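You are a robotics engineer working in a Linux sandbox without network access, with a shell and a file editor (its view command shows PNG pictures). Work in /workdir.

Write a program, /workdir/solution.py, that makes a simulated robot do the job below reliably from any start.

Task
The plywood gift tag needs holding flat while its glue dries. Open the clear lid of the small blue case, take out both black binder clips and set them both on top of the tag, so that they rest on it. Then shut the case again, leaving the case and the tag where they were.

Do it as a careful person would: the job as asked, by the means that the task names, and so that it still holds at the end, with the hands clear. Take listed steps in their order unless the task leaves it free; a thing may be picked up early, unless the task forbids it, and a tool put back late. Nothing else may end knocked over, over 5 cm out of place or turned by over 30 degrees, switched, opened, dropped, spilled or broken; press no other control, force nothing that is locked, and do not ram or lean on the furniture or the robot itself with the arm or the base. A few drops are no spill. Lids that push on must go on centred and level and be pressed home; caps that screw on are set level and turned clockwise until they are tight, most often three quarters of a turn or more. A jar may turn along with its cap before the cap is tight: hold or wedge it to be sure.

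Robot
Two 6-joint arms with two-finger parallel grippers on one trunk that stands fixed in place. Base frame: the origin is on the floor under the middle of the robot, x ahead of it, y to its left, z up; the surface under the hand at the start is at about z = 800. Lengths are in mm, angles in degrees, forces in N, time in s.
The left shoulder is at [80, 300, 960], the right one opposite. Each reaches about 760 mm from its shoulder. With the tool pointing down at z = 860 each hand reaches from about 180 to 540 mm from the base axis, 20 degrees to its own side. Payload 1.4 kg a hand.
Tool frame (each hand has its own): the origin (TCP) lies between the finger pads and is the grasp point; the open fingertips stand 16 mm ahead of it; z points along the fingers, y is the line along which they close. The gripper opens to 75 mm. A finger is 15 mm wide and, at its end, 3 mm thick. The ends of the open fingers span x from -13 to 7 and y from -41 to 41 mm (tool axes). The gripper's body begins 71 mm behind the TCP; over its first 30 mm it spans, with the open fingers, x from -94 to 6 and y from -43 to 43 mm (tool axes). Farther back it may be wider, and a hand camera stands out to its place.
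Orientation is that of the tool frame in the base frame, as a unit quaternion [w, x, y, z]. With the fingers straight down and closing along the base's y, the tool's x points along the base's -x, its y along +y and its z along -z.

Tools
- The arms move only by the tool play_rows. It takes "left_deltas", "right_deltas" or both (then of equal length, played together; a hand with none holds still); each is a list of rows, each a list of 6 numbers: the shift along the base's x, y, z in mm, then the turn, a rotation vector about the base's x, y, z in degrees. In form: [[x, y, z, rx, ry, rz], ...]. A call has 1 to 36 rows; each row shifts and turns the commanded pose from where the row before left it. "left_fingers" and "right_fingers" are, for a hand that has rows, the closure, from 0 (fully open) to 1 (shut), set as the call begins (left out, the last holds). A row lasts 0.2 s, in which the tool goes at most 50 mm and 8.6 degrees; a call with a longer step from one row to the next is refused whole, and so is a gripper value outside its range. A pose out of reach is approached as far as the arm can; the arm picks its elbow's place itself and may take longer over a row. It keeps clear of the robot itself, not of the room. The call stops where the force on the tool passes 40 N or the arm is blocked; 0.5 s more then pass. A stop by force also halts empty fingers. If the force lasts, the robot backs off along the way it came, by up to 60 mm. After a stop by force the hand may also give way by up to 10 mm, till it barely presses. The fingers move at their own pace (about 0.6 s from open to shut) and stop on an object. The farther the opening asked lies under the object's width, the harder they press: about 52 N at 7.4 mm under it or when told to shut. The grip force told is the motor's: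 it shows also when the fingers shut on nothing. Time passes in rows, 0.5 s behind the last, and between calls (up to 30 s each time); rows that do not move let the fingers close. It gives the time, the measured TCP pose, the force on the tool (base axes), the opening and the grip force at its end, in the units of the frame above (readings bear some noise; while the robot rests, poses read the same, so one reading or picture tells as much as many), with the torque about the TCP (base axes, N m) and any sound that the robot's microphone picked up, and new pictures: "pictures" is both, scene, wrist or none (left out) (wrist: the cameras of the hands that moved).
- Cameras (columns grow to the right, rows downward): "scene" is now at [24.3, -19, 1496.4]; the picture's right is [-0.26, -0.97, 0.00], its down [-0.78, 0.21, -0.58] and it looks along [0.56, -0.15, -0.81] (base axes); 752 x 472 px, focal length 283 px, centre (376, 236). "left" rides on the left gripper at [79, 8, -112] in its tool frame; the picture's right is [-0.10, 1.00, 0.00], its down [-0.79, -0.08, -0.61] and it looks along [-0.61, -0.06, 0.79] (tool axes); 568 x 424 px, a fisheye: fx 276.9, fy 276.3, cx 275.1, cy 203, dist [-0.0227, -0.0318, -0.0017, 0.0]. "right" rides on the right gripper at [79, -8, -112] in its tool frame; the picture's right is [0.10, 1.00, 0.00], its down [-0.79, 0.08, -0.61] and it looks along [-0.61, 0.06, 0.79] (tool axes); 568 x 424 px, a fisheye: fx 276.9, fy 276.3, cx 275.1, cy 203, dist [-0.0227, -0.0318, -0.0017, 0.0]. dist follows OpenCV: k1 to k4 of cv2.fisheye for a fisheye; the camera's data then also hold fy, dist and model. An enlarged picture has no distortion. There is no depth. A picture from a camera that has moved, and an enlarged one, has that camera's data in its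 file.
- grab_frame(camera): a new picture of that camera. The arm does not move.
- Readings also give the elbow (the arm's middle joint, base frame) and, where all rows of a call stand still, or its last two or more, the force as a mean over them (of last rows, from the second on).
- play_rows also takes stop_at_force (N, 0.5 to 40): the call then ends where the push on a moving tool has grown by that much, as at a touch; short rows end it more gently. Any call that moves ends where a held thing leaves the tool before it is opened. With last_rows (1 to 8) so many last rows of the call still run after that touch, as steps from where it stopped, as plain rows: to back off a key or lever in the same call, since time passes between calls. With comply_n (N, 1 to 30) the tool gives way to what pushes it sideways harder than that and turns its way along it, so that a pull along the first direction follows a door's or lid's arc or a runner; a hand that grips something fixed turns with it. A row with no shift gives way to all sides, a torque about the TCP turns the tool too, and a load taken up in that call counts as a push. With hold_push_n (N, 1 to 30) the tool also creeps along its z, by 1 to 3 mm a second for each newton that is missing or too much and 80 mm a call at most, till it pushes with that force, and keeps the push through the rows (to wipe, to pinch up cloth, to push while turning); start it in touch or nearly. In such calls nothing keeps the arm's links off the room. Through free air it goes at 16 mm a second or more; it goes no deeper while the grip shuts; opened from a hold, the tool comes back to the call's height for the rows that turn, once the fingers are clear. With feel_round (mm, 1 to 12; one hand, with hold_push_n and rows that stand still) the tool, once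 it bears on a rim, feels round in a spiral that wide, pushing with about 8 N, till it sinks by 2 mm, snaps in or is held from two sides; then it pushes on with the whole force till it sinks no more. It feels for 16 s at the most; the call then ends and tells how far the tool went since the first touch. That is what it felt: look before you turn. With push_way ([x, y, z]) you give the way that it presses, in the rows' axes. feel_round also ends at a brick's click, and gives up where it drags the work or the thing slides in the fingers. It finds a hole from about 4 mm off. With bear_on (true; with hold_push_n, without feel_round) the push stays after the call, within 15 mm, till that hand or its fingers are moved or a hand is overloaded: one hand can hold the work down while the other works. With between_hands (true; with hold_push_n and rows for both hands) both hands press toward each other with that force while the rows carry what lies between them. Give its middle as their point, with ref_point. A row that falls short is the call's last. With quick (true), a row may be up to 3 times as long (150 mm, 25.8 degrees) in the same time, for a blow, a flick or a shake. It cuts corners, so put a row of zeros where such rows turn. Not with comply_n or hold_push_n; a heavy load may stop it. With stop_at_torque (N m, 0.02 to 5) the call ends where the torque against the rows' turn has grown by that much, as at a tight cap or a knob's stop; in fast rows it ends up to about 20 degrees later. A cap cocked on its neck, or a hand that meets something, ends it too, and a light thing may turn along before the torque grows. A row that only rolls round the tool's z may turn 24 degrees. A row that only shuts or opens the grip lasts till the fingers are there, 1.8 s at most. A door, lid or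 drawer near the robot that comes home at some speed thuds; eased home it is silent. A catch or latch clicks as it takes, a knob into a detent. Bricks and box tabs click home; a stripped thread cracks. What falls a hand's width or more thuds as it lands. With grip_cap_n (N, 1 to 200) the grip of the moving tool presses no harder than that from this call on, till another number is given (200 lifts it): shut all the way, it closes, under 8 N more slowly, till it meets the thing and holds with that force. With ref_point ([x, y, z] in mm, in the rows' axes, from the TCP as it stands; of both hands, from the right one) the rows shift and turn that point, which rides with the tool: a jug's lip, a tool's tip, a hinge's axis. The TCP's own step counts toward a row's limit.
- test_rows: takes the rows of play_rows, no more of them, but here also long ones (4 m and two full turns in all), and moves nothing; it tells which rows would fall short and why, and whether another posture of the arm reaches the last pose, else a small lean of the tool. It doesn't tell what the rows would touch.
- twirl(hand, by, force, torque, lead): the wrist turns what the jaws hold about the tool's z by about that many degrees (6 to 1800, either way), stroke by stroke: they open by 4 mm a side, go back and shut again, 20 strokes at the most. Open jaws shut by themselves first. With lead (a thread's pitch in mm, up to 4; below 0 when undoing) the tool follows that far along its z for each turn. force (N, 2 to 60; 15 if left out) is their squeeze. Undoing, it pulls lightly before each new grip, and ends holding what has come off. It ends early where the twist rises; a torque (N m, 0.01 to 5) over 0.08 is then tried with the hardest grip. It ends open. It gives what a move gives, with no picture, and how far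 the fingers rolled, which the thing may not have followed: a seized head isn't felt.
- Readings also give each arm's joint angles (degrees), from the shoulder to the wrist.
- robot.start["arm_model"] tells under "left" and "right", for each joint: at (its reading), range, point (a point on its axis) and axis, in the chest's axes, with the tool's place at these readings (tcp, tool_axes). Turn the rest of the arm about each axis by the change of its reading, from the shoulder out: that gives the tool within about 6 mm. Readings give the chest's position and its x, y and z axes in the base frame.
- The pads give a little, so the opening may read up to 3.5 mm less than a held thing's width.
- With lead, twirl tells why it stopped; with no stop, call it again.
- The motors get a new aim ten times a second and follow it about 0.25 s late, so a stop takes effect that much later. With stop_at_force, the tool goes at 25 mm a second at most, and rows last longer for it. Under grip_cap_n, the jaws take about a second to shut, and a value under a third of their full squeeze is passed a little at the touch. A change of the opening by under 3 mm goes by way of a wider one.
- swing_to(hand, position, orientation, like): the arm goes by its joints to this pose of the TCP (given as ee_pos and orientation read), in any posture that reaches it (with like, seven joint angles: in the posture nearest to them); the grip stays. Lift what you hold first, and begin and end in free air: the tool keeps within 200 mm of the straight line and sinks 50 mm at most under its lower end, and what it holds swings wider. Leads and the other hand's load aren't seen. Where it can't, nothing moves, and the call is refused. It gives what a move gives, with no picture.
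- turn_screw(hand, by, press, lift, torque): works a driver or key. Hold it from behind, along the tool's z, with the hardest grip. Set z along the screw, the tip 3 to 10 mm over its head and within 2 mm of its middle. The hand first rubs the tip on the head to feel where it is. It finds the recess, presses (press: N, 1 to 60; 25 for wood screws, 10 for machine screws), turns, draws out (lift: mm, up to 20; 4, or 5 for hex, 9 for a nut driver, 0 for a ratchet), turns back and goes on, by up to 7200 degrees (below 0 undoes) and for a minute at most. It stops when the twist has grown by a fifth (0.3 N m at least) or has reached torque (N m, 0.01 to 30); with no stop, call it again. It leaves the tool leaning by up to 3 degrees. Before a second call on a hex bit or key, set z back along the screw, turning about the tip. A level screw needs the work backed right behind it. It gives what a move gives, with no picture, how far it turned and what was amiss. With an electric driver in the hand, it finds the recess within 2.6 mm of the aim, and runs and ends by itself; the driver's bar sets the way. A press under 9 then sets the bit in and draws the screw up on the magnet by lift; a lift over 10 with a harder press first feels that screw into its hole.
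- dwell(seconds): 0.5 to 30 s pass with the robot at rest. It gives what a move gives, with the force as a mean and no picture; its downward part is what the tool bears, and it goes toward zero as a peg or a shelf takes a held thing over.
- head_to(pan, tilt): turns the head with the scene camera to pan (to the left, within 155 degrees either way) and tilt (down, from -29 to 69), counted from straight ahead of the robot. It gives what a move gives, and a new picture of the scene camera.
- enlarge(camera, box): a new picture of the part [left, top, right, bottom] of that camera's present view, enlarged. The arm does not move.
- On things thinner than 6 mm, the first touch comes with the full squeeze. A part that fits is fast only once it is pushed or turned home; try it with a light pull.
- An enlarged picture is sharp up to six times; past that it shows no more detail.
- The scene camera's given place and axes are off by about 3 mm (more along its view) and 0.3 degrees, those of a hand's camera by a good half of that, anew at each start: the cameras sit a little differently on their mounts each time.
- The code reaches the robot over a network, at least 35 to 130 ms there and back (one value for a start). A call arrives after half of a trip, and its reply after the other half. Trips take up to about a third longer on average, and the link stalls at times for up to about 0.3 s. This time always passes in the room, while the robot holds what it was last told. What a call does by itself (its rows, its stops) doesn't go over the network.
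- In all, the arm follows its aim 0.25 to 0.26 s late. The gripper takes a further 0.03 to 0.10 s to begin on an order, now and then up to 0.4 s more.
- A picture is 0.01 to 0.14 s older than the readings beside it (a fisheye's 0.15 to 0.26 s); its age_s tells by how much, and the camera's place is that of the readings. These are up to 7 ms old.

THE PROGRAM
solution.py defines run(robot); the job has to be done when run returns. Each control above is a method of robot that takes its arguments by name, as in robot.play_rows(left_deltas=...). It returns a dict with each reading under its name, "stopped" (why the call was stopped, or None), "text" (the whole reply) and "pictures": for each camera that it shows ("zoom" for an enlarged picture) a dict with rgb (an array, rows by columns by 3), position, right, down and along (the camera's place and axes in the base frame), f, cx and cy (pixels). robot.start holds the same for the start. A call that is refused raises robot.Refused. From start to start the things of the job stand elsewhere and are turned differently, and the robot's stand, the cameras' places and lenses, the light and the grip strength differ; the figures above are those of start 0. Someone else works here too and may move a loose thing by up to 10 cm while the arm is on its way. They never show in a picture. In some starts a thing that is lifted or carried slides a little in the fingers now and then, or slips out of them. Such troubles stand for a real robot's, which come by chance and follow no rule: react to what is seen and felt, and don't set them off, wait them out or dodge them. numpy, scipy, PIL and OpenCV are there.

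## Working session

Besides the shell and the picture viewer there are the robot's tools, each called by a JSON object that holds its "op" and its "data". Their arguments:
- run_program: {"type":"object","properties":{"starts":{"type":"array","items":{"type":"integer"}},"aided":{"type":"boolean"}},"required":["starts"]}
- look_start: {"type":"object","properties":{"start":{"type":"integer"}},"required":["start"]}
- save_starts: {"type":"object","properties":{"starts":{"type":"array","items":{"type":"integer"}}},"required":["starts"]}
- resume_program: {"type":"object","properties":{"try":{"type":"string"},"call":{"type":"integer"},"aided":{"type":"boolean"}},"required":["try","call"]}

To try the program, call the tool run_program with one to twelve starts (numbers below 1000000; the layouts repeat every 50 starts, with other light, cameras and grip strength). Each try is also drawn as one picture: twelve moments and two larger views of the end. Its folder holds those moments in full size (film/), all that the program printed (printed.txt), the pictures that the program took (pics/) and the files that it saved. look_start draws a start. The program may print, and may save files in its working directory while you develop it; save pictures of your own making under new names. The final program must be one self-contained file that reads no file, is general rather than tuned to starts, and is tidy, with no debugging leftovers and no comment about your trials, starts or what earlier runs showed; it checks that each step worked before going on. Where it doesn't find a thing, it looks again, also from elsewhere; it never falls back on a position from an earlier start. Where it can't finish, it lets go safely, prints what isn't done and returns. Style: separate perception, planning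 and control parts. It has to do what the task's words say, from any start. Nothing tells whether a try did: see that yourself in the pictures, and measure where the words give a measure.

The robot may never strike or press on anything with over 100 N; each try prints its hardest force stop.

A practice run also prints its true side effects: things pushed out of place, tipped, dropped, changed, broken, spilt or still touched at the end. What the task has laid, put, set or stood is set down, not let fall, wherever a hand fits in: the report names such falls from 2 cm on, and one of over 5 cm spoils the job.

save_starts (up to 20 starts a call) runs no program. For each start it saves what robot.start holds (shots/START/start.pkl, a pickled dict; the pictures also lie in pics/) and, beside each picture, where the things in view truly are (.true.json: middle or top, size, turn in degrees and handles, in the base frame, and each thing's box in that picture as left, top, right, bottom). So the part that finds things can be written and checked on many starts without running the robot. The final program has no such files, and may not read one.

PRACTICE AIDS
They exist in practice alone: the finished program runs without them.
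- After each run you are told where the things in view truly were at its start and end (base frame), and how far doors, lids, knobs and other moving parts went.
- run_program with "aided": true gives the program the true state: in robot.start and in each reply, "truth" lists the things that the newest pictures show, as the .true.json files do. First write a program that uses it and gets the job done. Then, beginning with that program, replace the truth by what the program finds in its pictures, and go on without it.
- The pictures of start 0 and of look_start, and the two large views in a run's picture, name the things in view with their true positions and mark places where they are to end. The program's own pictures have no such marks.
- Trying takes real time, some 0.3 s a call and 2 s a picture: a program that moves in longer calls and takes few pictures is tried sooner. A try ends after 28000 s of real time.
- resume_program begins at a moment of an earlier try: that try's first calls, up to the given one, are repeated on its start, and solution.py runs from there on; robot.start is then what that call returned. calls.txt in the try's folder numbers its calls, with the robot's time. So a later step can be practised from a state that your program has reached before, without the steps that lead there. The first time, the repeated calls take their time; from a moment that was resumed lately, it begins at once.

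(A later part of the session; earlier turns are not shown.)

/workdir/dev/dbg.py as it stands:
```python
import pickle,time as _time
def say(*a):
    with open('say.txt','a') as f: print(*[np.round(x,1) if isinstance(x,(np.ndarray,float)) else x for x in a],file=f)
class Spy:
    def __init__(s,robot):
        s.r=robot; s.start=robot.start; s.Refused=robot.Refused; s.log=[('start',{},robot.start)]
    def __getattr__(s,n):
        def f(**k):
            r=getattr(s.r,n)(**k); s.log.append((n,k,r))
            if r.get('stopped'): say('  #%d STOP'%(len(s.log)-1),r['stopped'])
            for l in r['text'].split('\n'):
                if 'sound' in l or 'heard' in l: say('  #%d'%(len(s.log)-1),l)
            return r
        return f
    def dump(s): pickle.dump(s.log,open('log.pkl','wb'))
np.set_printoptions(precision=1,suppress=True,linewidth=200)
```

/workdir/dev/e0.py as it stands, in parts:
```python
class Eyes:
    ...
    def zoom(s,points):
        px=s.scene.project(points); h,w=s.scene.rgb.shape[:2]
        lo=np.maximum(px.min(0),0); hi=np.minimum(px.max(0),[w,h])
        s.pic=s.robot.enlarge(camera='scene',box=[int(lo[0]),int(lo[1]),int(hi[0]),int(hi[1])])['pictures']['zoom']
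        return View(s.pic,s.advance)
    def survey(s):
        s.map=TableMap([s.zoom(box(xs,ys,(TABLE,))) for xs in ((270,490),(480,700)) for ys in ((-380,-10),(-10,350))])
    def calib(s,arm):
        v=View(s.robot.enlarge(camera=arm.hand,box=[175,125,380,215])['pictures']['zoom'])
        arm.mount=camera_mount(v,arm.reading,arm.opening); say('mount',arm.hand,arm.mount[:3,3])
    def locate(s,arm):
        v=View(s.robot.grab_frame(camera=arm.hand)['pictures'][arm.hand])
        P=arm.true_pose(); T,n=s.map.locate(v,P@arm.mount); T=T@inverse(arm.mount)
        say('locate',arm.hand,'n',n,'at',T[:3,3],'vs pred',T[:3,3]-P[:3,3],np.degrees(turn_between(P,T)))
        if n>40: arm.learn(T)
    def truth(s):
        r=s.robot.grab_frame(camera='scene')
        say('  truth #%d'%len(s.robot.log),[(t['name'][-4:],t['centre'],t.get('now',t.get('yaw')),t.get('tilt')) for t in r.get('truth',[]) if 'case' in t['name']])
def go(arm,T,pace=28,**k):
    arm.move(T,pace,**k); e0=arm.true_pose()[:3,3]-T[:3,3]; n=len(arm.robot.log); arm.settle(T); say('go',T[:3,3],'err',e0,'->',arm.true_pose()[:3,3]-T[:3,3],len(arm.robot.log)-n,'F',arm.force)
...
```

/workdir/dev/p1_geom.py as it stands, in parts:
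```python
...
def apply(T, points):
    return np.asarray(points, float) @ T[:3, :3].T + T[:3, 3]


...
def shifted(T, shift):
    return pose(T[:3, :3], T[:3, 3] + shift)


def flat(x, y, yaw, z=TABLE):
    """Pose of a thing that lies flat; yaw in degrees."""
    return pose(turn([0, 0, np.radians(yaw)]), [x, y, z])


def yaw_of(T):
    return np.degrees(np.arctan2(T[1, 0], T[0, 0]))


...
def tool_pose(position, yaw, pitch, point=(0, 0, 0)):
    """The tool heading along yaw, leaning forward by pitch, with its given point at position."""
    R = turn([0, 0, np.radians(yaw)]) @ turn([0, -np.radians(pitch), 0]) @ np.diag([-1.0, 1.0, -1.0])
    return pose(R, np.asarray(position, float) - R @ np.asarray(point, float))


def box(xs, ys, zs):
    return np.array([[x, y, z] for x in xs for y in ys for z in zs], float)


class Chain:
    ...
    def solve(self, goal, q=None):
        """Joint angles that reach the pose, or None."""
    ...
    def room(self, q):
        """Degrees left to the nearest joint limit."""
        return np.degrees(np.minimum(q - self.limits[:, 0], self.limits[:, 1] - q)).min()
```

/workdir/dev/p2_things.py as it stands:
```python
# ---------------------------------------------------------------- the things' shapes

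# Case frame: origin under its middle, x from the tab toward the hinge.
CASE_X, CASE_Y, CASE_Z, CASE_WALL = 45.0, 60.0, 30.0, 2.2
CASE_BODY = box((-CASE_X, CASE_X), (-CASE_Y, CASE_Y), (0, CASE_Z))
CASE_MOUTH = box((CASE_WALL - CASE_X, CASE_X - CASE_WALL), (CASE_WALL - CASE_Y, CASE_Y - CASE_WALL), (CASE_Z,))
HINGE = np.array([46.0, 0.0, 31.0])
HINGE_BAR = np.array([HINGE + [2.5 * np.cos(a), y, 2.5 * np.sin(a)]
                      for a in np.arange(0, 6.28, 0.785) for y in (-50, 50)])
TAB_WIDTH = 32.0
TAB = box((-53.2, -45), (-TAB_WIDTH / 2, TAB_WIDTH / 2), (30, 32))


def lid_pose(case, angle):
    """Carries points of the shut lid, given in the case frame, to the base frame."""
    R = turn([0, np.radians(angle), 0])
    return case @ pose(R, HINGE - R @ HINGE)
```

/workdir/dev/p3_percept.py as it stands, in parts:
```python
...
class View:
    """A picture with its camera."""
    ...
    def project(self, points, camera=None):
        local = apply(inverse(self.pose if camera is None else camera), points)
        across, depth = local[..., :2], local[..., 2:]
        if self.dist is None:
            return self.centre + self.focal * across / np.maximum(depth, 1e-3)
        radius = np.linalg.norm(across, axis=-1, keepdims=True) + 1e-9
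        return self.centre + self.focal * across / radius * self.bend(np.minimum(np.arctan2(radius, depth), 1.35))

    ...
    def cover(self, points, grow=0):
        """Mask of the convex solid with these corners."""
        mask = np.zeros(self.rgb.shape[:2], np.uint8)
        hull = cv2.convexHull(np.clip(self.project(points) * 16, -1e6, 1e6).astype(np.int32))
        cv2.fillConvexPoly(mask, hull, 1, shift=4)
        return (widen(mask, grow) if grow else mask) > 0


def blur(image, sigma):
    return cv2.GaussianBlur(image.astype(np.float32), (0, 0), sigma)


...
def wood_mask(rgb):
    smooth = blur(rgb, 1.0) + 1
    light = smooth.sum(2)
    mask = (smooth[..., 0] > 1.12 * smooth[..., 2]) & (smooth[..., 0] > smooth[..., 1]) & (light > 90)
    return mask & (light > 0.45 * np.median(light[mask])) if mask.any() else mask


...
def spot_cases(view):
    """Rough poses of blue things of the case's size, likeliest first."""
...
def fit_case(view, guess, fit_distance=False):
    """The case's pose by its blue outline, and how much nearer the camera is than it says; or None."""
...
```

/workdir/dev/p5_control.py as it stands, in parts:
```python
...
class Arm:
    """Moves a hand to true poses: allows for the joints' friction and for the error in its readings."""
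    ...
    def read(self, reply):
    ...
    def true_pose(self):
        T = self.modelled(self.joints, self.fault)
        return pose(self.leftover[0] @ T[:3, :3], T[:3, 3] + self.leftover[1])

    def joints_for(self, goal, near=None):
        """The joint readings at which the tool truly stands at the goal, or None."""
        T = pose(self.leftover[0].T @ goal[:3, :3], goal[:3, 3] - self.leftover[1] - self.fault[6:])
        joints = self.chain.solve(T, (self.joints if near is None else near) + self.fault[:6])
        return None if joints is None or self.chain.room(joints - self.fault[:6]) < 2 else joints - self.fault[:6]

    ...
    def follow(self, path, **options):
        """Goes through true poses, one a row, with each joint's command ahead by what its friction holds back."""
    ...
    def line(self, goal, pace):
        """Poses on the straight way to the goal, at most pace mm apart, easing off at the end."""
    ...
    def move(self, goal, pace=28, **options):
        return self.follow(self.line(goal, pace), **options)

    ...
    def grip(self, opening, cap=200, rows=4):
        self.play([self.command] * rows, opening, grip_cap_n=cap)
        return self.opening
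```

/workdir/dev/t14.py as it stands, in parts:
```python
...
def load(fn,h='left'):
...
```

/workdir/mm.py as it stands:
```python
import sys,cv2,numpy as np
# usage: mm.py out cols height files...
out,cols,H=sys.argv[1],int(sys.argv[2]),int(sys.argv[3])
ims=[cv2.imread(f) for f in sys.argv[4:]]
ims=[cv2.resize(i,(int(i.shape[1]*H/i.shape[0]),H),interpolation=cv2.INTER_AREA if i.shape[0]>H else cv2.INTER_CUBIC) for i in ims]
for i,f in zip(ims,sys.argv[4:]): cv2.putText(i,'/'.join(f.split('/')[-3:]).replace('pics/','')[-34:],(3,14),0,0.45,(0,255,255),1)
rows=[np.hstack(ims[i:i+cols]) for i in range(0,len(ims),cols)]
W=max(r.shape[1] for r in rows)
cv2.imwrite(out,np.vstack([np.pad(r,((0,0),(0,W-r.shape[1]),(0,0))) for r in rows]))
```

```bash
cd /workdir; cat runs/010_start*/say.txt
```

```text
mount left [  79.5    8.5 -112.5]
mount right [  77.7   -7.4 -109.1]
case [436.4  98.4 800. ] 0.1 3.3
locate left n 207.2 at [341.8 211.4 913.7] vs pred [ 1.8  3.2 -0.3] [2.3 1.1 0.9]
locate left n 199.8 at [370.2  97.5 880.1] vs pred [-0.4 -0.1 -0.1] [ 0.1 -0.1  0. ]
go [372.7  98.2 849.8] err [ 0.1  0.  -0.4] -> [ 0.1  0.  -0.4] 0 F [-0.8  0.4  1.7]
locate left n 225.1 at [372.3  96.2 849.4] vs pred [-0.5 -2.1 -0.1] [-0.1 -0.1 -0.3]
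go [376.7  98.2 841.8] err [-0.5 -0.4 -0.2] -> [-0.5 -0.4 -0.2] 0 F [ 1.9 -1.2  0.8]
grip 31.7 5.5
  truth #18 [(' lid', [434.0, 100.0, 831.0], -0.0, None), ('case', [435.0, 100.0, 815.0], -90.0, 0)]
arc 40 [-3.7  1.7 -3.2] [-4.5  2.3 -1.7] 31.9 4.8
  truth #20 [(' lid', [441.0, 101.0, 862.0], 40.3, None), ('case', [431.0, 101.0, 815.0], -90.0, 0)]
locate left n 164.6 at [395.3  99.7 902.7] vs pred [-1.  -0.3  0.1] [-0.1  0.   0.1]
arc 70 [-2.8  1.4 -3. ] [-4.2  1.7 -2.2] 31.9 4.8
  truth #23 [(' lid', [464.0, 101.0, 877.0], 70.8, None), ('case', [433.0, 101.0, 815.0], -89.0, 0)]
locate left n 132.0 at [439.2 100.  932.6] vs pred [-0.2  0.1  0.3] [-0.   0.1 -0. ]
arc 90 [-2.  -0.1 -3.6] [-5.2  1.8 -2.5] 31.9 4.7
  truth #26 [(' lid', [490.0, 99.0, 880.0], 81.4, None), ('case', [451.0, 98.0, 816.0], -88.0, 1)]
locate left n 125.9 at [473.9  98.4 937.6] vs pred [-0.2 -0.  -0.1] [ 0.1  0.1 -0. ]
arc 105 [-1.7  0.6 -0.8] [-6.4  2.8 -1.3] 31.9 5.0
  truth #29 [(' lid', [511.0, 100.0, 879.0], 86.1, None), ('case', [468.0, 99.0, 815.0], -88.0, 0)]
locate left n 103.4 at [500.4  99.3 937.1] vs pred [ 0.2  0.1 -0.1] [-0.1 -0.2 -0.1]
  truth #32 [(' lid', [511.0, 100.0, 879.0], 86.2, None), ('case', [468.0, 99.0, 815.0], -88.0, 0)]
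grip 31.8 5.0
arc 75 [ 3.4 -0.4  1.4] [ 9.1 -4.3  1.3] 31.7 4.6
  truth #36 [(' lid', [465.0, 101.0, 879.0], 84.7, None), ('case', [422.0, 99.0, 815.0], -87.0, 0)]
locate left n 125.2 at [454.9  99.9 938.7] vs pred [ 1.   1.9 -0.6] [0.2 0.2 0.4]
  truth #40 [(' lid', [464.0, 101.0, 879.0], 84.7, None), ('case', [422.0, 99.0, 815.0], -87.0, 0)]
grip 31.7 5.0
arc 65 [3.3 0.1 4. ] [-3.3  2.8  0.3] 31.6 4.2
  truth #43 [(' lid', [456.0, 100.0, 878.0], 76.9, None), ('case', [420.0, 98.0, 815.0], -87.0, 0)]
locate left n 124.1 at [437.3  98.6 936.8] vs pred [-0.1  0.1  0.9] [-0.2 -0.1 -0. ]
  truth #47 [(' lid', [456.0, 100.0, 878.0], 76.9, None), ('case', [420.0, 98.0, 815.0], -87.0, 0)]
grip 31.6 5.0
arc 55 [ 4.6 -1.3  7.9] [ 3.6 -1.3  4.3] 31.6 5.0
  truth #50 [(' lid', [450.0, 99.0, 876.0], 69.2, None), ('case', [420.0, 97.0, 815.0], -87.0, 0)]
locate left n 127.0 at [423.7  96.9 931.3] vs pred [ 0.  -0.1  0.1] [ 0.2 -0.  -0. ]
  truth #54 [(' lid', [449.0, 99.0, 876.0], 68.3, None), ('case', [420.0, 97.0, 815.0], -87.0, 0)]
grip 31.9 5.1
arc 45 [-0.8  0.9  0.5] [ 4.8 -1.4  1. ] 32.0 3.8
  truth #57 [(' lid', [446.0, 102.0, 867.0], 48.9, None), ('case', [431.0, 101.0, 815.0], -87.0, 0)]
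locate left n 141.4 at [405.   98.9 912. ] vs pred [ 0.1 -0.3 -0.7] [-0.   0.1 -0.1]
  #58 heard: thud
  truth #61 [(' lid', [430.0, 101.0, 831.0], -0.0, None), ('case', [431.0, 101.0, 815.0], -87.0, 0)]
grip 0.0 0.1
arc 0 [ 2.  -2.2  7.2] [-0.6  0.2  5.7] 0.0 0.5
  truth #64 [(' lid', [433.0, 100.0, 831.0], -0.0, None), ('case', [434.0, 100.0, 815.0], -86.0, 0)]
locate left n 209.6 at [379.4  95.9 850.1] vs pred [ 0.7 -0.1  1.1] [-0.1 -0.1  0.1]
  truth #67 [(' lid', [433.0, 100.0, 831.0], -0.0, None), ('case', [434.0, 100.0, 815.0], -87.0, 0)]
  truth #70 [(' lid', [433.0, 100.0, 831.0], -0.0, None), ('case', [434.0, 100.0, 815.0], -87.0, 0)]
mount left [  77.4    7.9 -111.7]
mount right [  79.1   -7.5 -113.5]
case [533.  104.7 800. ] 0.2 10.1
locate left n 191.8 at [433.9 218.9 913.6] vs pred [-3.1  4.8  2.6] [ 0.6 -1.8 -1.3]
locate left n 198.3 at [464.6 106.4 878. ] vs pred [-0.4  0.7 -2. ] [ 0.2  0.1 -0.2]
go [469.3 104.5 849.8] err [ 1.   0.8 -0.6] -> [0.4 1.  0. ] 4 F [-0.3  0.1 -0.6]
locate left n 229.1 at [469.  103.9 849.2] vs pred [-0.7 -1.5 -0.7] [ 0.1  0.1 -0.2]
go [473.3 104.5 841.8] err [-1.5 -0.2 -0.1] -> [ 1.3  0.3 -0.2] 4 F [-3.7  1.9  0.2]
grip 31.8 4.3
  truth #26 [(' lid', [536.0, 99.0, 831.0], -0.0, None), ('case', [537.0, 99.0, 815.0], -90.0, 0)]
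arc 40 [-1.9  0.5 -4. ] [-3.3  1.8 -1.9] 31.8 4.2
  truth #28 [(' lid', [544.0, 99.0, 860.0], 37.6, None), ('case', [535.0, 99.0, 815.0], -90.0, 0)]
locate left n 137.1 at [491.8 104.6 900.4] vs pred [-1.  -0.5 -0.2] [-0.1  0.  -0.1]
arc 70 [-1.7  0.7 -3. ] [-7.2  3.2 -2.7] 31.8 3.4
  truth #31 [(' lid', [567.0, 100.0, 875.0], 68.0, None), ('case', [538.0, 100.0, 815.0], -90.0, 0)]
locate left n 107.6 at [534.9 105.7 930.7] vs pred [0.4 0.3 0.4] [0.1 0.1 0. ]
arc 90 [-1.8  2.1 -2.3] [-3.4  0.2 -0.5] 31.8 3.8
  truth #34 [(' lid', [589.0, 101.0, 878.0], 81.3, None), ('case', [549.0, 101.0, 815.0], -90.0, 0)]
locate left n 88.9 at [568.2 106.6 936.8] vs pred [-0.2 -0.3 -0.2] [ 0.  -0.1 -0.1]
arc 105 [-1.3  0.6  1.6] [-6.7  2.2 -1. ] 31.8 4.4
  truth #37 [(' lid', [610.0, 101.0, 879.0], 86.9, None), ('case', [566.0, 101.0, 815.0], -90.0, 0)]
locate left n 77.1 at [594.8 106.4 937.8] vs pred [0.1 0.9 0.2] [-0.   0.1  0. ]
  truth #40 [(' lid', [611.0, 101.0, 879.0], 86.9, None), ('case', [566.0, 101.0, 815.0], -90.0, 0)]
grip 31.8 5.1
arc 75 [ 4.1 -0.8  1.5] [ 7.2 -3.3  0.8] 31.8 4.8
  truth #44 [(' lid', [569.0, 100.0, 878.0], 82.3, None), ('case', [529.0, 100.0, 815.0], -90.0, 0)]
locate left n 92.2 at [549.5 105.5 936.8] vs pred [ 1.   1.6 -0.7] [0.1 0.  0.3]
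  truth #48 [(' lid', [569.0, 100.0, 878.0], 82.3, None), ('case', [529.0, 100.0, 815.0], -90.0, 0)]
grip 31.8 5.4
arc 65 [ 3.2 -0.1  3. ] [ 5.3 -2.8  1.3] 31.8 4.2
  truth #51 [(' lid', [559.0, 99.0, 877.0], 73.2, None), ('case', [526.0, 99.0, 815.0], -90.0, 0)]
locate left n 108.1 at [531.2 104.7 933.4] vs pred [-0.1  0.2  0.4] [ 0.  -0.1 -0.1]
  truth #55 [(' lid', [559.0, 99.0, 877.0], 73.2, None), ('case', [526.0, 99.0, 815.0], -90.0, 0)]
grip 31.8 5.3
arc 55 [ 2.2 -0.5  5.6] [ 7.  -3.3  0.4] 31.8 4.3
  truth #58 [(' lid', [551.0, 99.0, 874.0], 63.1, None), ('case', [526.0, 99.0, 815.0], -90.0, 0)]
locate left n 100.0 at [515.6 104.2 927. ] vs pred [ 0.1  0.1 -0.2] [-0.   0.1  0. ]
  truth #62 [(' lid', [551.0, 99.0, 874.0], 63.1, None), ('case', [526.0, 99.0, 815.0], -90.0, 0)]
grip 31.5 4.9
arc 45 [-0.8 -1.   4. ] [ 0.4  0.1 -0.1] 31.8 5.1
  truth #65 [(' lid', [546.0, 98.0, 869.0], 51.6, None), ('case', [529.0, 98.0, 815.0], -90.0, 0)]
locate left n 110.4 at [499.6 102.8 915.2] vs pred [-0.  -0.8  0.4] [ 0.  -0.1  0. ]
  #66 heard: thud
  truth #69 [(' lid', [527.0, 98.0, 831.0], -0.0, None), ('case', [529.0, 98.0, 815.0], -90.0, 0)]
grip 0.0 0.0
arc 0 [-0.1  0.6  7.4] [-4.9  2.7  3.6] 0.0 0.4
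  truth #72 [(' lid', [530.0, 97.0, 831.0], -0.0, None), ('case', [531.0, 97.0, 815.0], -89.0, 0)]
locate left n 227.9 at [472.7 103.7 850.2] vs pred [-0.5 -1.3  1. ] [-0.1  0.  -0.1]
  truth #75 [(' lid', [531.0, 110.0, 831.0], -0.0, None), ('case', [533.0, 110.0, 815.0], -93.0, 0)]
  truth #78 [(' lid', [531.0, 110.0, 831.0], -0.0, None), ('case', [533.0, 110.0, 815.0], -93.0, 0)]
```

```bash
cd /workdir; python3 mm.py m.png 3 400 runs/008_start1/pics/084_zoom.png runs/008_start1/pics/004_zoom.png runs/010_start0/pics/033_zoom.png runs/010_start0/pics/024_left.png runs/010_start0/pics/012_left.png runs/010_start0/pics/014_left.png; ls runs/010_start0/pics | grep png | tr '\n' ' '
```

```text
000_left.png 000_right.png 000_scene.png 001_scene.png 002_zoom.png 003_zoom.png 004_zoom.png 005_zoom.png 006_zoom.png 007_zoom.png 008_zoom.png 010_left.png 013_left.png 015_left.png 019_scene.png 021_scene.png 022_left.png 024_scene.png 025_left.png 027_scene.png 028_left.png 030_scene.png 031_left.png 033_scene.png 034_zoom.png 038_scene.png 039_left.png 043_scene.png 046_scene.png 047_left.png 051_scene.png 055_scene.png 056_left.png 060_scene.png 064_scene.png 065_left.png 069_scene.png 073_scene.png 074_left.png 076_scene.png 079_scene.png [ WARN:0@0.050] global loadsave.cpp:275 findDecoder imread_('runs/010_start0/pics/033_zoom.png'): can't open/read file: check file path/integrity
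[ WARN:0@0.050] global loadsave.cpp:275 findDecoder imread_('runs/010_start0/pics/024_left.png'): can't open/read file: check file path/integrity
[ WARN:0@0.050] global loadsave.cpp:275 findDecoder imread_('runs/010_start0/pics/012_left.png'): can't open/read file: check file path/integrity
[ WARN:0@0.050] global loadsave.cpp:275 findDecoder imread_('runs/010_start0/pics/014_left.png'): can't open/read file: check file path/integrity
Traceback (most recent call last):
  File "/workdir/mm.py", line 5, in <module>
    ims=[cv2.resize(i,(int(i.shape[1]*H/i.shape[0]),H),interpolation=cv2.INTER_AREA if i.shape[0]>H else cv2.INTER_CUBIC) for i in ims]
                           ^^^^^^^
AttributeError: 'NoneType' object has no attribute 'shape'
```

View /workdir/m.png

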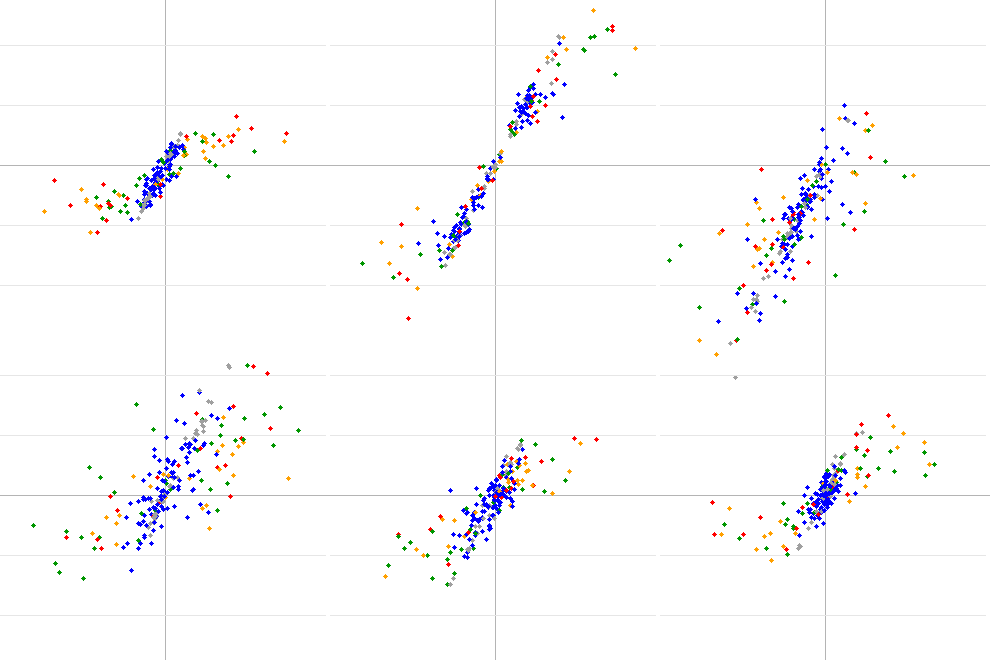

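```bash
cd /workdir; python3 mm.py m.png 3 400 runs/008_start1/pics/084_zoom.png runs/008_start1/pics/004_zoom.png runs/010_start0/pics/034_zoom.png runs/010_start0/pics/025_left.png runs/010_start0/pics/013_left.png runs/010_start0/pics/015_left.png
```

```text
(no output)
```

View /workdir/m.png

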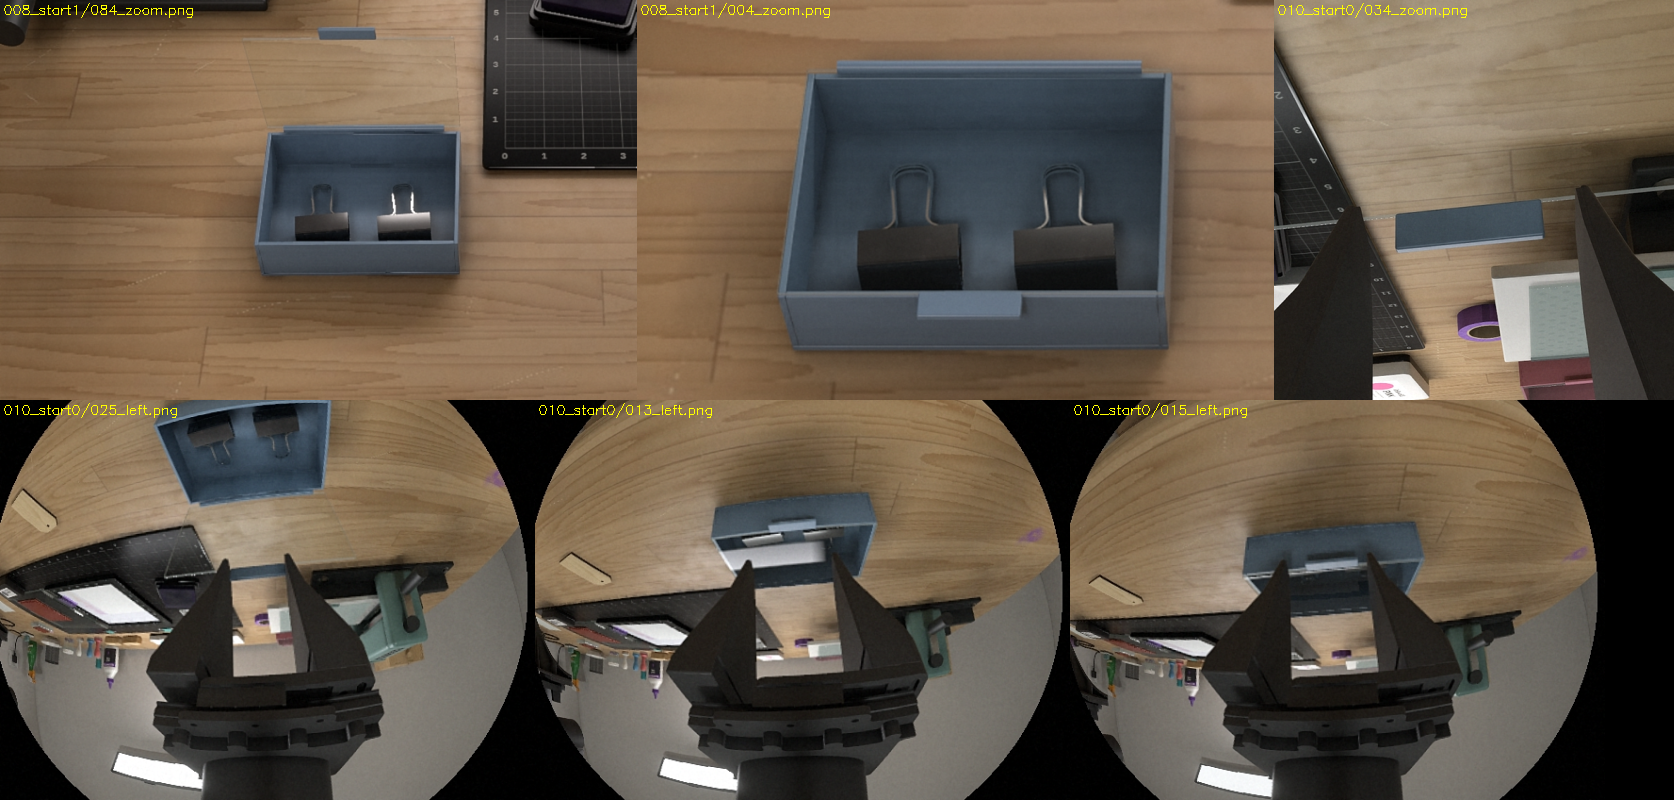

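```bash
cd /workdir; python3 mm.py m.png 3 420 runs/010_start0/pics/005_zoom.png runs/010_start1/pics/005_zoom.png runs/010_start1/pics/007_zoom.png runs/010_start0/pics/001_scene.png runs/010_start1/pics/001_scene.png; python3 -c "
import cv2,json
for k in (4,5,6,7,8):
    f='runs/010_start0/pics/%03d_zoom'%k; print(cv2.imread(f+'.png').shape,json.load(open(f+'.json'))['f'])"
```

```text
(472, 752, 3) 2727.3
(472, 752, 3) 1438.6
(472, 752, 3) 1488.9
(472, 752, 3) 1689.8
(472, 752, 3) 1731.0
```

View /workdir/m.png

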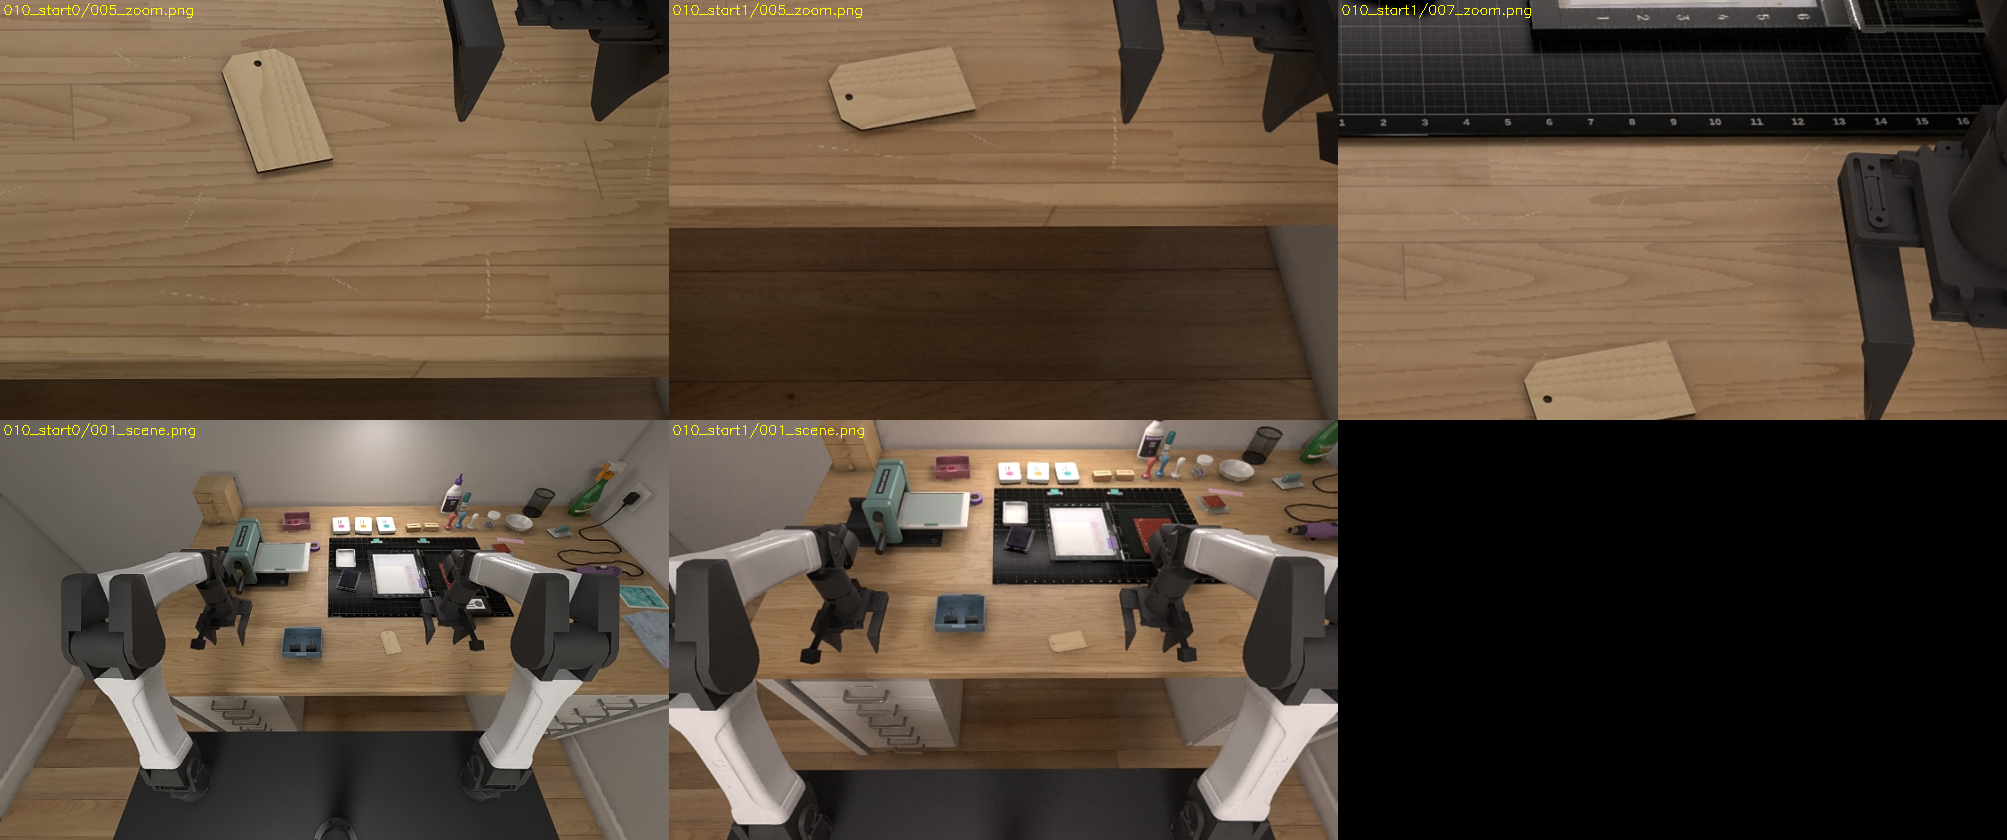

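```bash
cd /workdir/dev; cat > t15.py <<'EOF'
for f in ('p1_geom','p2_things','p3_percept'): exec(open(f+'.py').read())
import pickle,json,glob
np.set_printoptions(precision=3,suppress=True,linewidth=200)
X=[];ims=[]
for s in range(35):
    st=pickle.load(open('../shots/%d/start.pkl'%s,'rb')); v=View(st['pictures']['scene'])
    tr=json.load(open(glob.glob('../shots/%d/pics/*scene*.true.json'%s)[0]))['things']
    t=[t for t in tr if 'gift' in t['name']]
    if not t: print(s,'no tag'); continue
    t=t[0]; T=flat(*t['centre'][:2],t['yaw'])
    m=v.cover(apply(T,box((-30,30),(-15,15),(3,)))); r=v.cover(apply(T,box((-90,90),(-70,70),(0,))))&~v.cover(apply(T,box((-55,55),(-36,36),(0,))))&wood_mask(v.rgb)
    lg=np.log(blur(v.rgb,0.7)+5)
    X.append((np.median(lg[m],0)-np.median(lg[r],0),np.cov(lg[r].T)))
    h=lg@[-0.62,1,-0.38]; h=h-np.median(h[r]); c=v.project(T[:3,3]).astype(int)
    ims.append(cv2.resize(np.clip(128+h[c[1]-45:c[1]+45,c[0]-60:c[0]+60]*2000,0,255).astype(np.uint8),None,fx=1.5,fy=1.5))
d=np.array([x[0] for x in X]); print(d.mean(0),d.std(0)); C=np.mean([x[1] for x in X],0); w=np.linalg.solve(C,d.mean(0)); print(w/w[1],(d@w)/np.sqrt(w@C@w), d@w/w[1])
while len(ims)%7: ims.append(ims[0]*0)
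cv2.imwrite('../m.png',np.vstack([np.hstack(ims[i:i+7]) for i in range(0,len(ims),7)]))
EOF
python3 t15.py
```

```text
[0.165 0.225 0.256] [0.014 0.015 0.019]
[-0.679  1.    -0.317] [4.561 4.743 4.636 4.576 4.396 5.283 4.787 3.766 4.547 4.877 4.161 4.67  5.054 4.922 4.367 4.378 4.706 3.949 4.841 4.015 4.659 4.678 3.996 3.973 4.806 4.722 5.053 4.556 5.498 4.757 4.817 5.069 4.757
 4.692 4.593] [0.031 0.033 0.032 0.032 0.03  0.036 0.033 0.026 0.031 0.034 0.029 0.032 0.035 0.034 0.03  0.03  0.032 0.027 0.033 0.028 0.032 0.032 0.028 0.027 0.033 0.033 0.035 0.031 0.038 0.033 0.033 0.035 0.033
 0.032 0.032]
```

View /workdir/m.png

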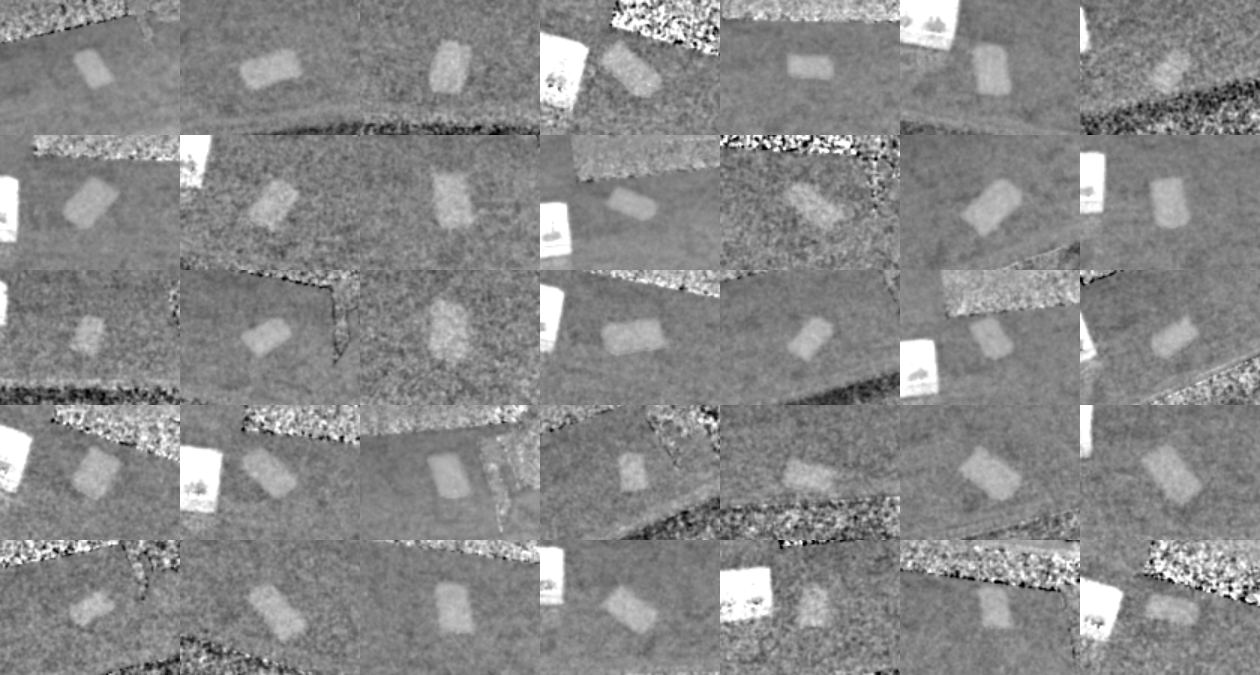

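```bash
cd /workdir/dev; cat > e7.py <<'EOF'
def reachable(L,path):
    q=L.joints
    for T in path:
        q=L.joints_for(T,q)
        if q is None or L.chain.room(q)<5: return False
    return True
def job(robot):
    E=Eyes(robot); L=Arm(robot,'left'); R=Arm(robot,'right')
    E.calib(L);E.calib(R)
    PL=tool_pose((360,370,900),0,0); PR=tool_pose((360,-390,900),0,0)
    L.move(PL); R.move(PR)
    g=spot_cases(E.scene)[0]
    around=lambda c: apply(c,box((-70,70),(-90,90),(0,32)))
    c,E.advance=fit_case(E.zoom(around(g)),g,True); say('case',c[:3,3],yaw_of(c),E.advance)
    E.survey()
    def look():
        nonlocal c
        v=E.zoom(apply(c,box((-70,110),(-90,90),(0,130)))); r=fit_case(v,c); c=r[0]; say('case',c[:3,3],yaw_of(c)); E.truth()
    def park():
        T=L.true_pose(); L.follow(L.line(shifted(T,[-15,0,25]),28)); L.move(PL); look()
    def at(a,r,pitch,point,side=0): return tool_pose(apply(lid_pose(c,a),HINGE+[-r,0,side]),yaw_of(c),pitch,point)
    def arc(a0,a1,f):
        n=int(abs(a1-a0)/3)+2; aa=list(np.linspace(a0,a1,n)[1:]); s=np.sign(a1-a0)
        return [f(a) for a in aa[:-1]+[a1-s*1.2,a1-s*0.4,a1]]
    def run_arc(path):
        L.follow(path); say('arc',L.true_pose()[:3,3]-path[-1][:3,3],L.force,L.opening); E.truth()
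    P=(0,0,12.5); F=(-5.5,0,16); C=(6,0,2)
    T=at(0,99.5,30,P)
    L.move(shifted(T,[-40,110,70])); E.locate(L)
    L.move(shifted(T,[-6,0,35]),opening=46); E.locate(L)
    go(L,T,6); say('grip',L.grip(0,3,8))
    run_arc(arc(0,70,lambda a: at(a,99.5,30+15*a/70,P)))
    L.grip(48); E.truth()
    L.move(at(54,100,45,F),10); go(L,at(54,80,45,F),10); E.truth()
    for p in (45,50,55):
        path=arc(54,104,lambda a: at(a,80,p,F))
        if reachable(L,path): break
    say('push pitch',p); run_arc(path); park()
    # clips
    clip=c@flat(0,-25,5,2)
    def grasp(clip,p): return tool_pose(apply(clip,[-17,0,2.5+6*np.sin(np.radians(p))]),yaw_of(clip),p,(0,0,16))
    for p in (10,15,20,25,30):
        G=grasp(clip,p)
        if reachable(L,[shifted(G,[0,0,60]),G]) and p>=20: break
    say('grasp pitch',p)
    L.move(shifted(G,[-20,0,60]),opening=41); E.locate(L); robot.enlarge(camera='left',box=[190,40,360,170])
    go(L,shifted(G,[0,0,32])); E.locate(L); robot.enlarge(camera='left',box=[190,70,360,200])
    go(L,G,6); E.truth(); robot.enlarge(camera='left',box=[200,110,350,230]); say('grip',L.grip(0,30,6)); E.truth()
    go(L,shifted(G,[0,0,36]),8); robot.enlarge(camera='left',box=[200,110,350,230]); E.truth()
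    spot=flat(c[0,3]-50,c[1,3]-120,-60); G=grasp(spot,p)
    L.move(shifted(G,[0,0,38]),15); E.locate(L); go(L,shifted(G,[0,0,0.5]),6); say('spot',spot[:3,3],L.opening); L.grip(44); E.truth()
    T=L.true_pose(); L.move(shifted(T,[0,0,45]),10); 
    L.move(tool_pose(spot[:3,3]+[-5,0,50],10,25)); E.locate(L); robot.enlarge(camera='left',box=[190,50,360,180])
    L.move(tool_pose(spot[:3,3]+[-25,-10,40],30,35)); E.locate(L); robot.enlarge(camera='left',box=[190,70,360,200])
    L.move(shifted(L.true_pose(),[-20,0,60])); L.move(PL); E.zoom(apply(spot,box((-45,45),(-45,45),(0,20)))); look()
    # close
    for p in range(15,60,5):
        path=arc(116,72,lambda a: at(a,91,p,C,1))
        pre=[at(85,135,p,C),at(116,120,p,C)]
        if reachable(L,pre+path): break
    say('pull pitch',p)
    L.move(shifted(pre[0],[-40,60,0]),opening=48); L.move(pre[0]); E.locate(L); L.move(pre[1]); go(L,at(116,91,p,C,1),8); E.truth()
    run_arc(path)
    L.move(at(76,125,p,C),10); park()
    r=robot.grab_frame(camera='scene'); a=[t['now'] for t in r['truth'] if t['name']=='clip case lid'][0]
    if a>10:
        L.move(shifted(at(a,130,45,P),[-30,40,0])); L.move(at(a,120,45,P)); E.locate(L); go(L,at(a,99.5,45,P),6); say('grip',L.grip(0,3,8))
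        run_arc(arc(a,1,lambda x: at(x,99.5,30+15*x/a,P))); L.grip(48); E.truth(); park()
EOF
sed -i "s/if 'case' in t\['name'\]/if 'clip' in t['name']/" e0.py
cat p1_geom.py p2_things.py p3_percept.py p5_control.py dbg.py e0.py e7.py > ../solution.py; python3 - <<'EOF'
import json,glob
for s in range(35):
    tr=json.load(open(glob.glob('/workdir/shots/%d/pics/*scene*.true.json'%s)[0]))['things']
    t=[t for t in tr if 'gift' in t['name']][0]; c=[t for t in tr if t['name']=='clip case'][0]
    print(s,[int(x) for x in c['centre'][:2]],[int(x) for x in t['centre'][:2]],int(t['yaw']),end=' | ')
EOF
```

```text
0 [435, 100] [443, -176] -169 | 1 [535, 100] [460, -156] -79 | 2 [535, 150] [452, -107] -18 | 3 [435, 100] [479, -23] 60 | 4 [535, 150] [531, -106] 86 | 5 [535, 50] [472, -72] -166 | 6 [535, 100] [416, -90] 132 | 7 [485, 50] [511, -111] -37 | 8 [535, 150] [485, -19] 158 | 9 [485, 50] [440, -151] 0 | 10 [535, 50] [582, -125] 55 | 11 [435, 100] [444, -195] -134 | 12 [435, 100] [354, -186] 116 | 13 [535, 150] [504, -4] 6 | 14 [535, 100] [472, -119] 158 | 15 [485, 50] [465, -182] 135 | 16 [435, 150] [413, -173] 4 | 17 [485, 50] [496, -114] -67 | 18 [535, 100] [470, -125] 126 | 19 [535, 100] [590, -53] 19 | 20 [435, 100] [364, -92] -78 | 21 [535, 100] [573, -59] -14 | 22 [485, 100] [523, -26] -133 | 23 [535, 50] [547, -241] 2 | 24 [535, 50] [482, -211] 165 | 25 [485, 150] [361, -66] 74 | 26 [485, 150] [394, -70] 38 | 27 [435, 100] [367, -69] 33 | 28 [485, 100] [454, -189] -72 | 29 [485, 150] [392, -101] -131 | 30 [535, 150] [537, -167] -174 | 31 [435, 150] [376, -15] 47 | 32 [485, 100] [452, -32] 172 | 33 [485, 100] [544, -174] -172 | 34 [435, 100] [490, -46] 92 | 
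```

{"op": "run_program", "data": {"starts": [0,1], "aided": true}}

```text
start 0: the program ran to its end; ended at 143 s after 109 calls; force stops 0; side effects: none; picture: runs/011_start0/film.png
truly, at the start (base frame, mm): clip case lid middle [434.0, 100.0, 831.0], turned to -0.0 degrees (shut 0.0, open 120.0); binder clip middle [435.0, 125.0, 811.0], turned -85.0 degrees; plywood gift tag middle [443.0, -176.0, 801.0], turned -169.0 degrees; binder clip middle [435.0, 75.0, 811.0], turned -85.0 degrees; clip case middle [435.0, 100.0, 815.0], turned -90.0 degrees; grey ink pad lid middle [579.0, -472.0, 820.0], turned 2.0 degrees; grey ink pad middle [579.0, -472.0, 814.0], turned 2.0 degrees; embosser crank middle [657.0, 325.0, 870.0], turned to 0.0 degrees (shut 0.0, open 360.0); stamps drawer middle [498.0, 365.0, 618.0], slid to 0.0 (shut 0.0, open 340.0); masking tape strip middle [692.0, -324.0, 813.0], turned -90.0 degrees; card panel middle [717.0, -216.0, 810.0], its own corners [[646.0, -163.0, 810.0], [648.0, -272.0, 810.0], [789.0, -269.0, 810.0], [787.0, -160.0, 810.0]], 100% lying open; scrap paper sheet middle [748.0, -238.0, 809.0], its own corners [[639.0, -156.0, 809.0], [640.0, -321.0, 809.0], [857.0, -320.0, 809.0], [856.0, -154.0, 809.0]], 100% lying open; stamping press middle [748.0, -240.0, 812.0], turned -90.0 degrees; background stamp middle [720.0, -463.0, 817.0], turned -89.0 degrees; glass craft mat middle [758.0, -294.0, 802.0], turned -90.0 degrees; stamping press lid middle [749.0, -446.0, 812.0], turned to 181.0 degrees (shut 0.0, open 181.0)
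truly, at the end (base frame, mm): clip case lid middle [436.0, 98.0, 831.0], turned to -0.0 degrees (shut 0.0, open 120.0); binder clip middle [437.0, 123.0, 811.0], turned -84.0 degrees; plywood gift tag middle [443.0, -176.0, 801.0], turned -169.0 degrees; binder clip middle [390.0, -25.0, 808.0], turned -150.0 degrees; grey ink pad lid middle [579.0, -472.0, 820.0], turned 2.0 degrees; grey ink pad middle [579.0, -472.0, 814.0], turned 2.0 degrees; clip case middle [438.0, 98.0, 815.0], turned -89.0 degrees; embosser crank middle [657.0, 325.0, 870.0], turned to 0.0 degrees (shut 0.0, open 360.0); stamps drawer middle [498.0, 365.0, 618.0], slid to 0.0 (shut 0.0, open 340.0); masking tape strip middle [692.0, -324.0, 813.0], turned -90.0 degrees; background stamp middle [720.0, -463.0, 817.0], turned -89.0 degrees; stamping press lid middle [749.0, -446.0, 812.0], turned to 181.0 degrees (shut 0.0, open 181.0); foam pad middle [749.0, -455.0, 807.0], its own corners [[636.0, -377.0, 807.0], [644.0, -543.0, 806.0], [862.0, -532.0, 807.0], [854.0, -367.0, 807.0]], 100% lying open; inks drawer middle [498.0, 365.0, 514.0], slid to 0.0 (shut 0.0, open 340.0); card panel middle [717.0, -216.0, 810.0], its own corners [[646.0, -163.0, 810.0], [648.0, -272.0, 810.0], [789.0, -269.0, 810.0], [787.0, -160.0, 810.0]], 100% lying open; glass craft mat middle [758.0, -294.0, 802.0], turned -90.0 degrees
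truly, parts that move: clip case lid turns from 0 (shut) to 120 (open) degrees: -0 at the start, -0 to 103.5 on the way, -0 at the end; embosser crank turns from 0 (shut) to 360 (open) degrees: 0 at the start, 0 to 0 on the way, 0 at the end; stamps drawer slides from 0 (shut) to 340 (open) mm: 0 at the start, 0 to 0 on the way, 0 at the end; stamping press lid turns from 0 (shut) to 181 (open) degrees: 181 at the start, 181 to 181 on the way, 181 at the end; inks drawer slides from 0 (shut) to 340 (open) mm: 0 at the start, 0 to 0 on the way, 0 at the end; embossing folder leaf turns from 0 (shut) to 112 (open) degrees: -0 at the start, -0 to -0 on the way, -0 at the end; embosser platform slides from 0 (shut) to 252 (open) mm: 0 at the start, 0 to 0 on the way, 0 at the end

start 1: the program ran to its end; ended at 157 s after 115 calls; force stops 0; side effects: none; picture: runs/011_start1/film.png
truly, at the start (base frame, mm): clip case lid middle [534.0, 100.0, 831.0], turned to -0.0 degrees (shut 0.0, open 120.0); binder clip middle [535.0, 125.0, 811.0], turned -85.0 degrees; plywood gift tag middle [460.0, -156.0, 801.0], turned -79.0 degrees; binder clip middle [535.0, 75.0, 811.0], turned -85.0 degrees; clip case middle [535.0, 100.0, 815.0], turned -90.0 degrees; grey ink pad lid middle [679.0, -472.0, 820.0], turned 2.0 degrees; grey ink pad middle [679.0, -472.0, 814.0], turned 2.0 degrees; stamps drawer middle [598.0, 365.0, 618.0], slid to 0.0 (shut 0.0, open 340.0); embosser crank middle [757.0, 325.0, 870.0], turned to 0.0 degrees (shut 0.0, open 360.0); masking tape strip middle [792.0, -324.0, 813.0], turned -90.0 degrees; inks drawer middle [598.0, 365.0, 514.0], slid to 0.0 (shut 0.0, open 340.0); card panel middle [817.0, -216.0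, 810.0], its own corners [[746.0, -163.0, 810.0], [748.0, -272.0, 810.0], [889.0, -269.0, 810.0], [887.0, -160.0, 810.0]], 100% lying open
truly, at the end (base frame, mm): clip case lid middle [541.0, 96.0, 831.0], turned to -0.0 degrees (shut 0.0, open 120.0); binder clip middle [542.0, 121.0, 811.0], turned -84.0 degrees; plywood gift tag middle [460.0, -156.0, 801.0], turned -79.0 degrees; binder clip middle [490.0, -23.0, 808.0], turned -151.0 degrees; clip case middle [542.0, 96.0, 815.0], turned -90.0 degrees; grey ink pad lid middle [679.0, -472.0, 820.0], turned 2.0 degrees; grey ink pad middle [679.0, -472.0, 814.0], turned 2.0 degrees; stamps drawer middle [598.0, 365.0, 618.0], slid to 0.0 (shut 0.0, open 340.0); embosser crank middle [757.0, 325.0, 870.0], turned to 0.0 degrees (shut 0.0, open 360.0); masking tape strip middle [792.0, -324.0, 813.0], turned -90.0 degrees; inks drawer middle [598.0, 365.0, 514.0], slid to 0.0 (shut 0.0, open 340.0)
truly, parts that move: clip case lid turns from 0 (shut) to 120 (open) degrees: -0 at the start, -0 to 102.4 on the way, -0 at the end; stamps drawer slides from 0 (shut) to 340 (open) mm: 0 at the start, 0 to 0 on the way, 0 at the end; embosser crank turns from 0 (shut) to 360 (open) degrees: 0 at the start, 0 to 0 on the way, 0 at the end; inks drawer slides from 0 (shut) to 340 (open) mm: 0 at the start, 0 to 0 on the way, 0 at the end; embossing folder leaf turns from 0 (shut) to 112 (open) degrees: -0 at the start, -0 to -0 on the way, -0 at the end; embosser platform slides from 0 (shut) to 252 (open) mm: 0 at the start, 0 to 0 on the way, 0 at the end
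```

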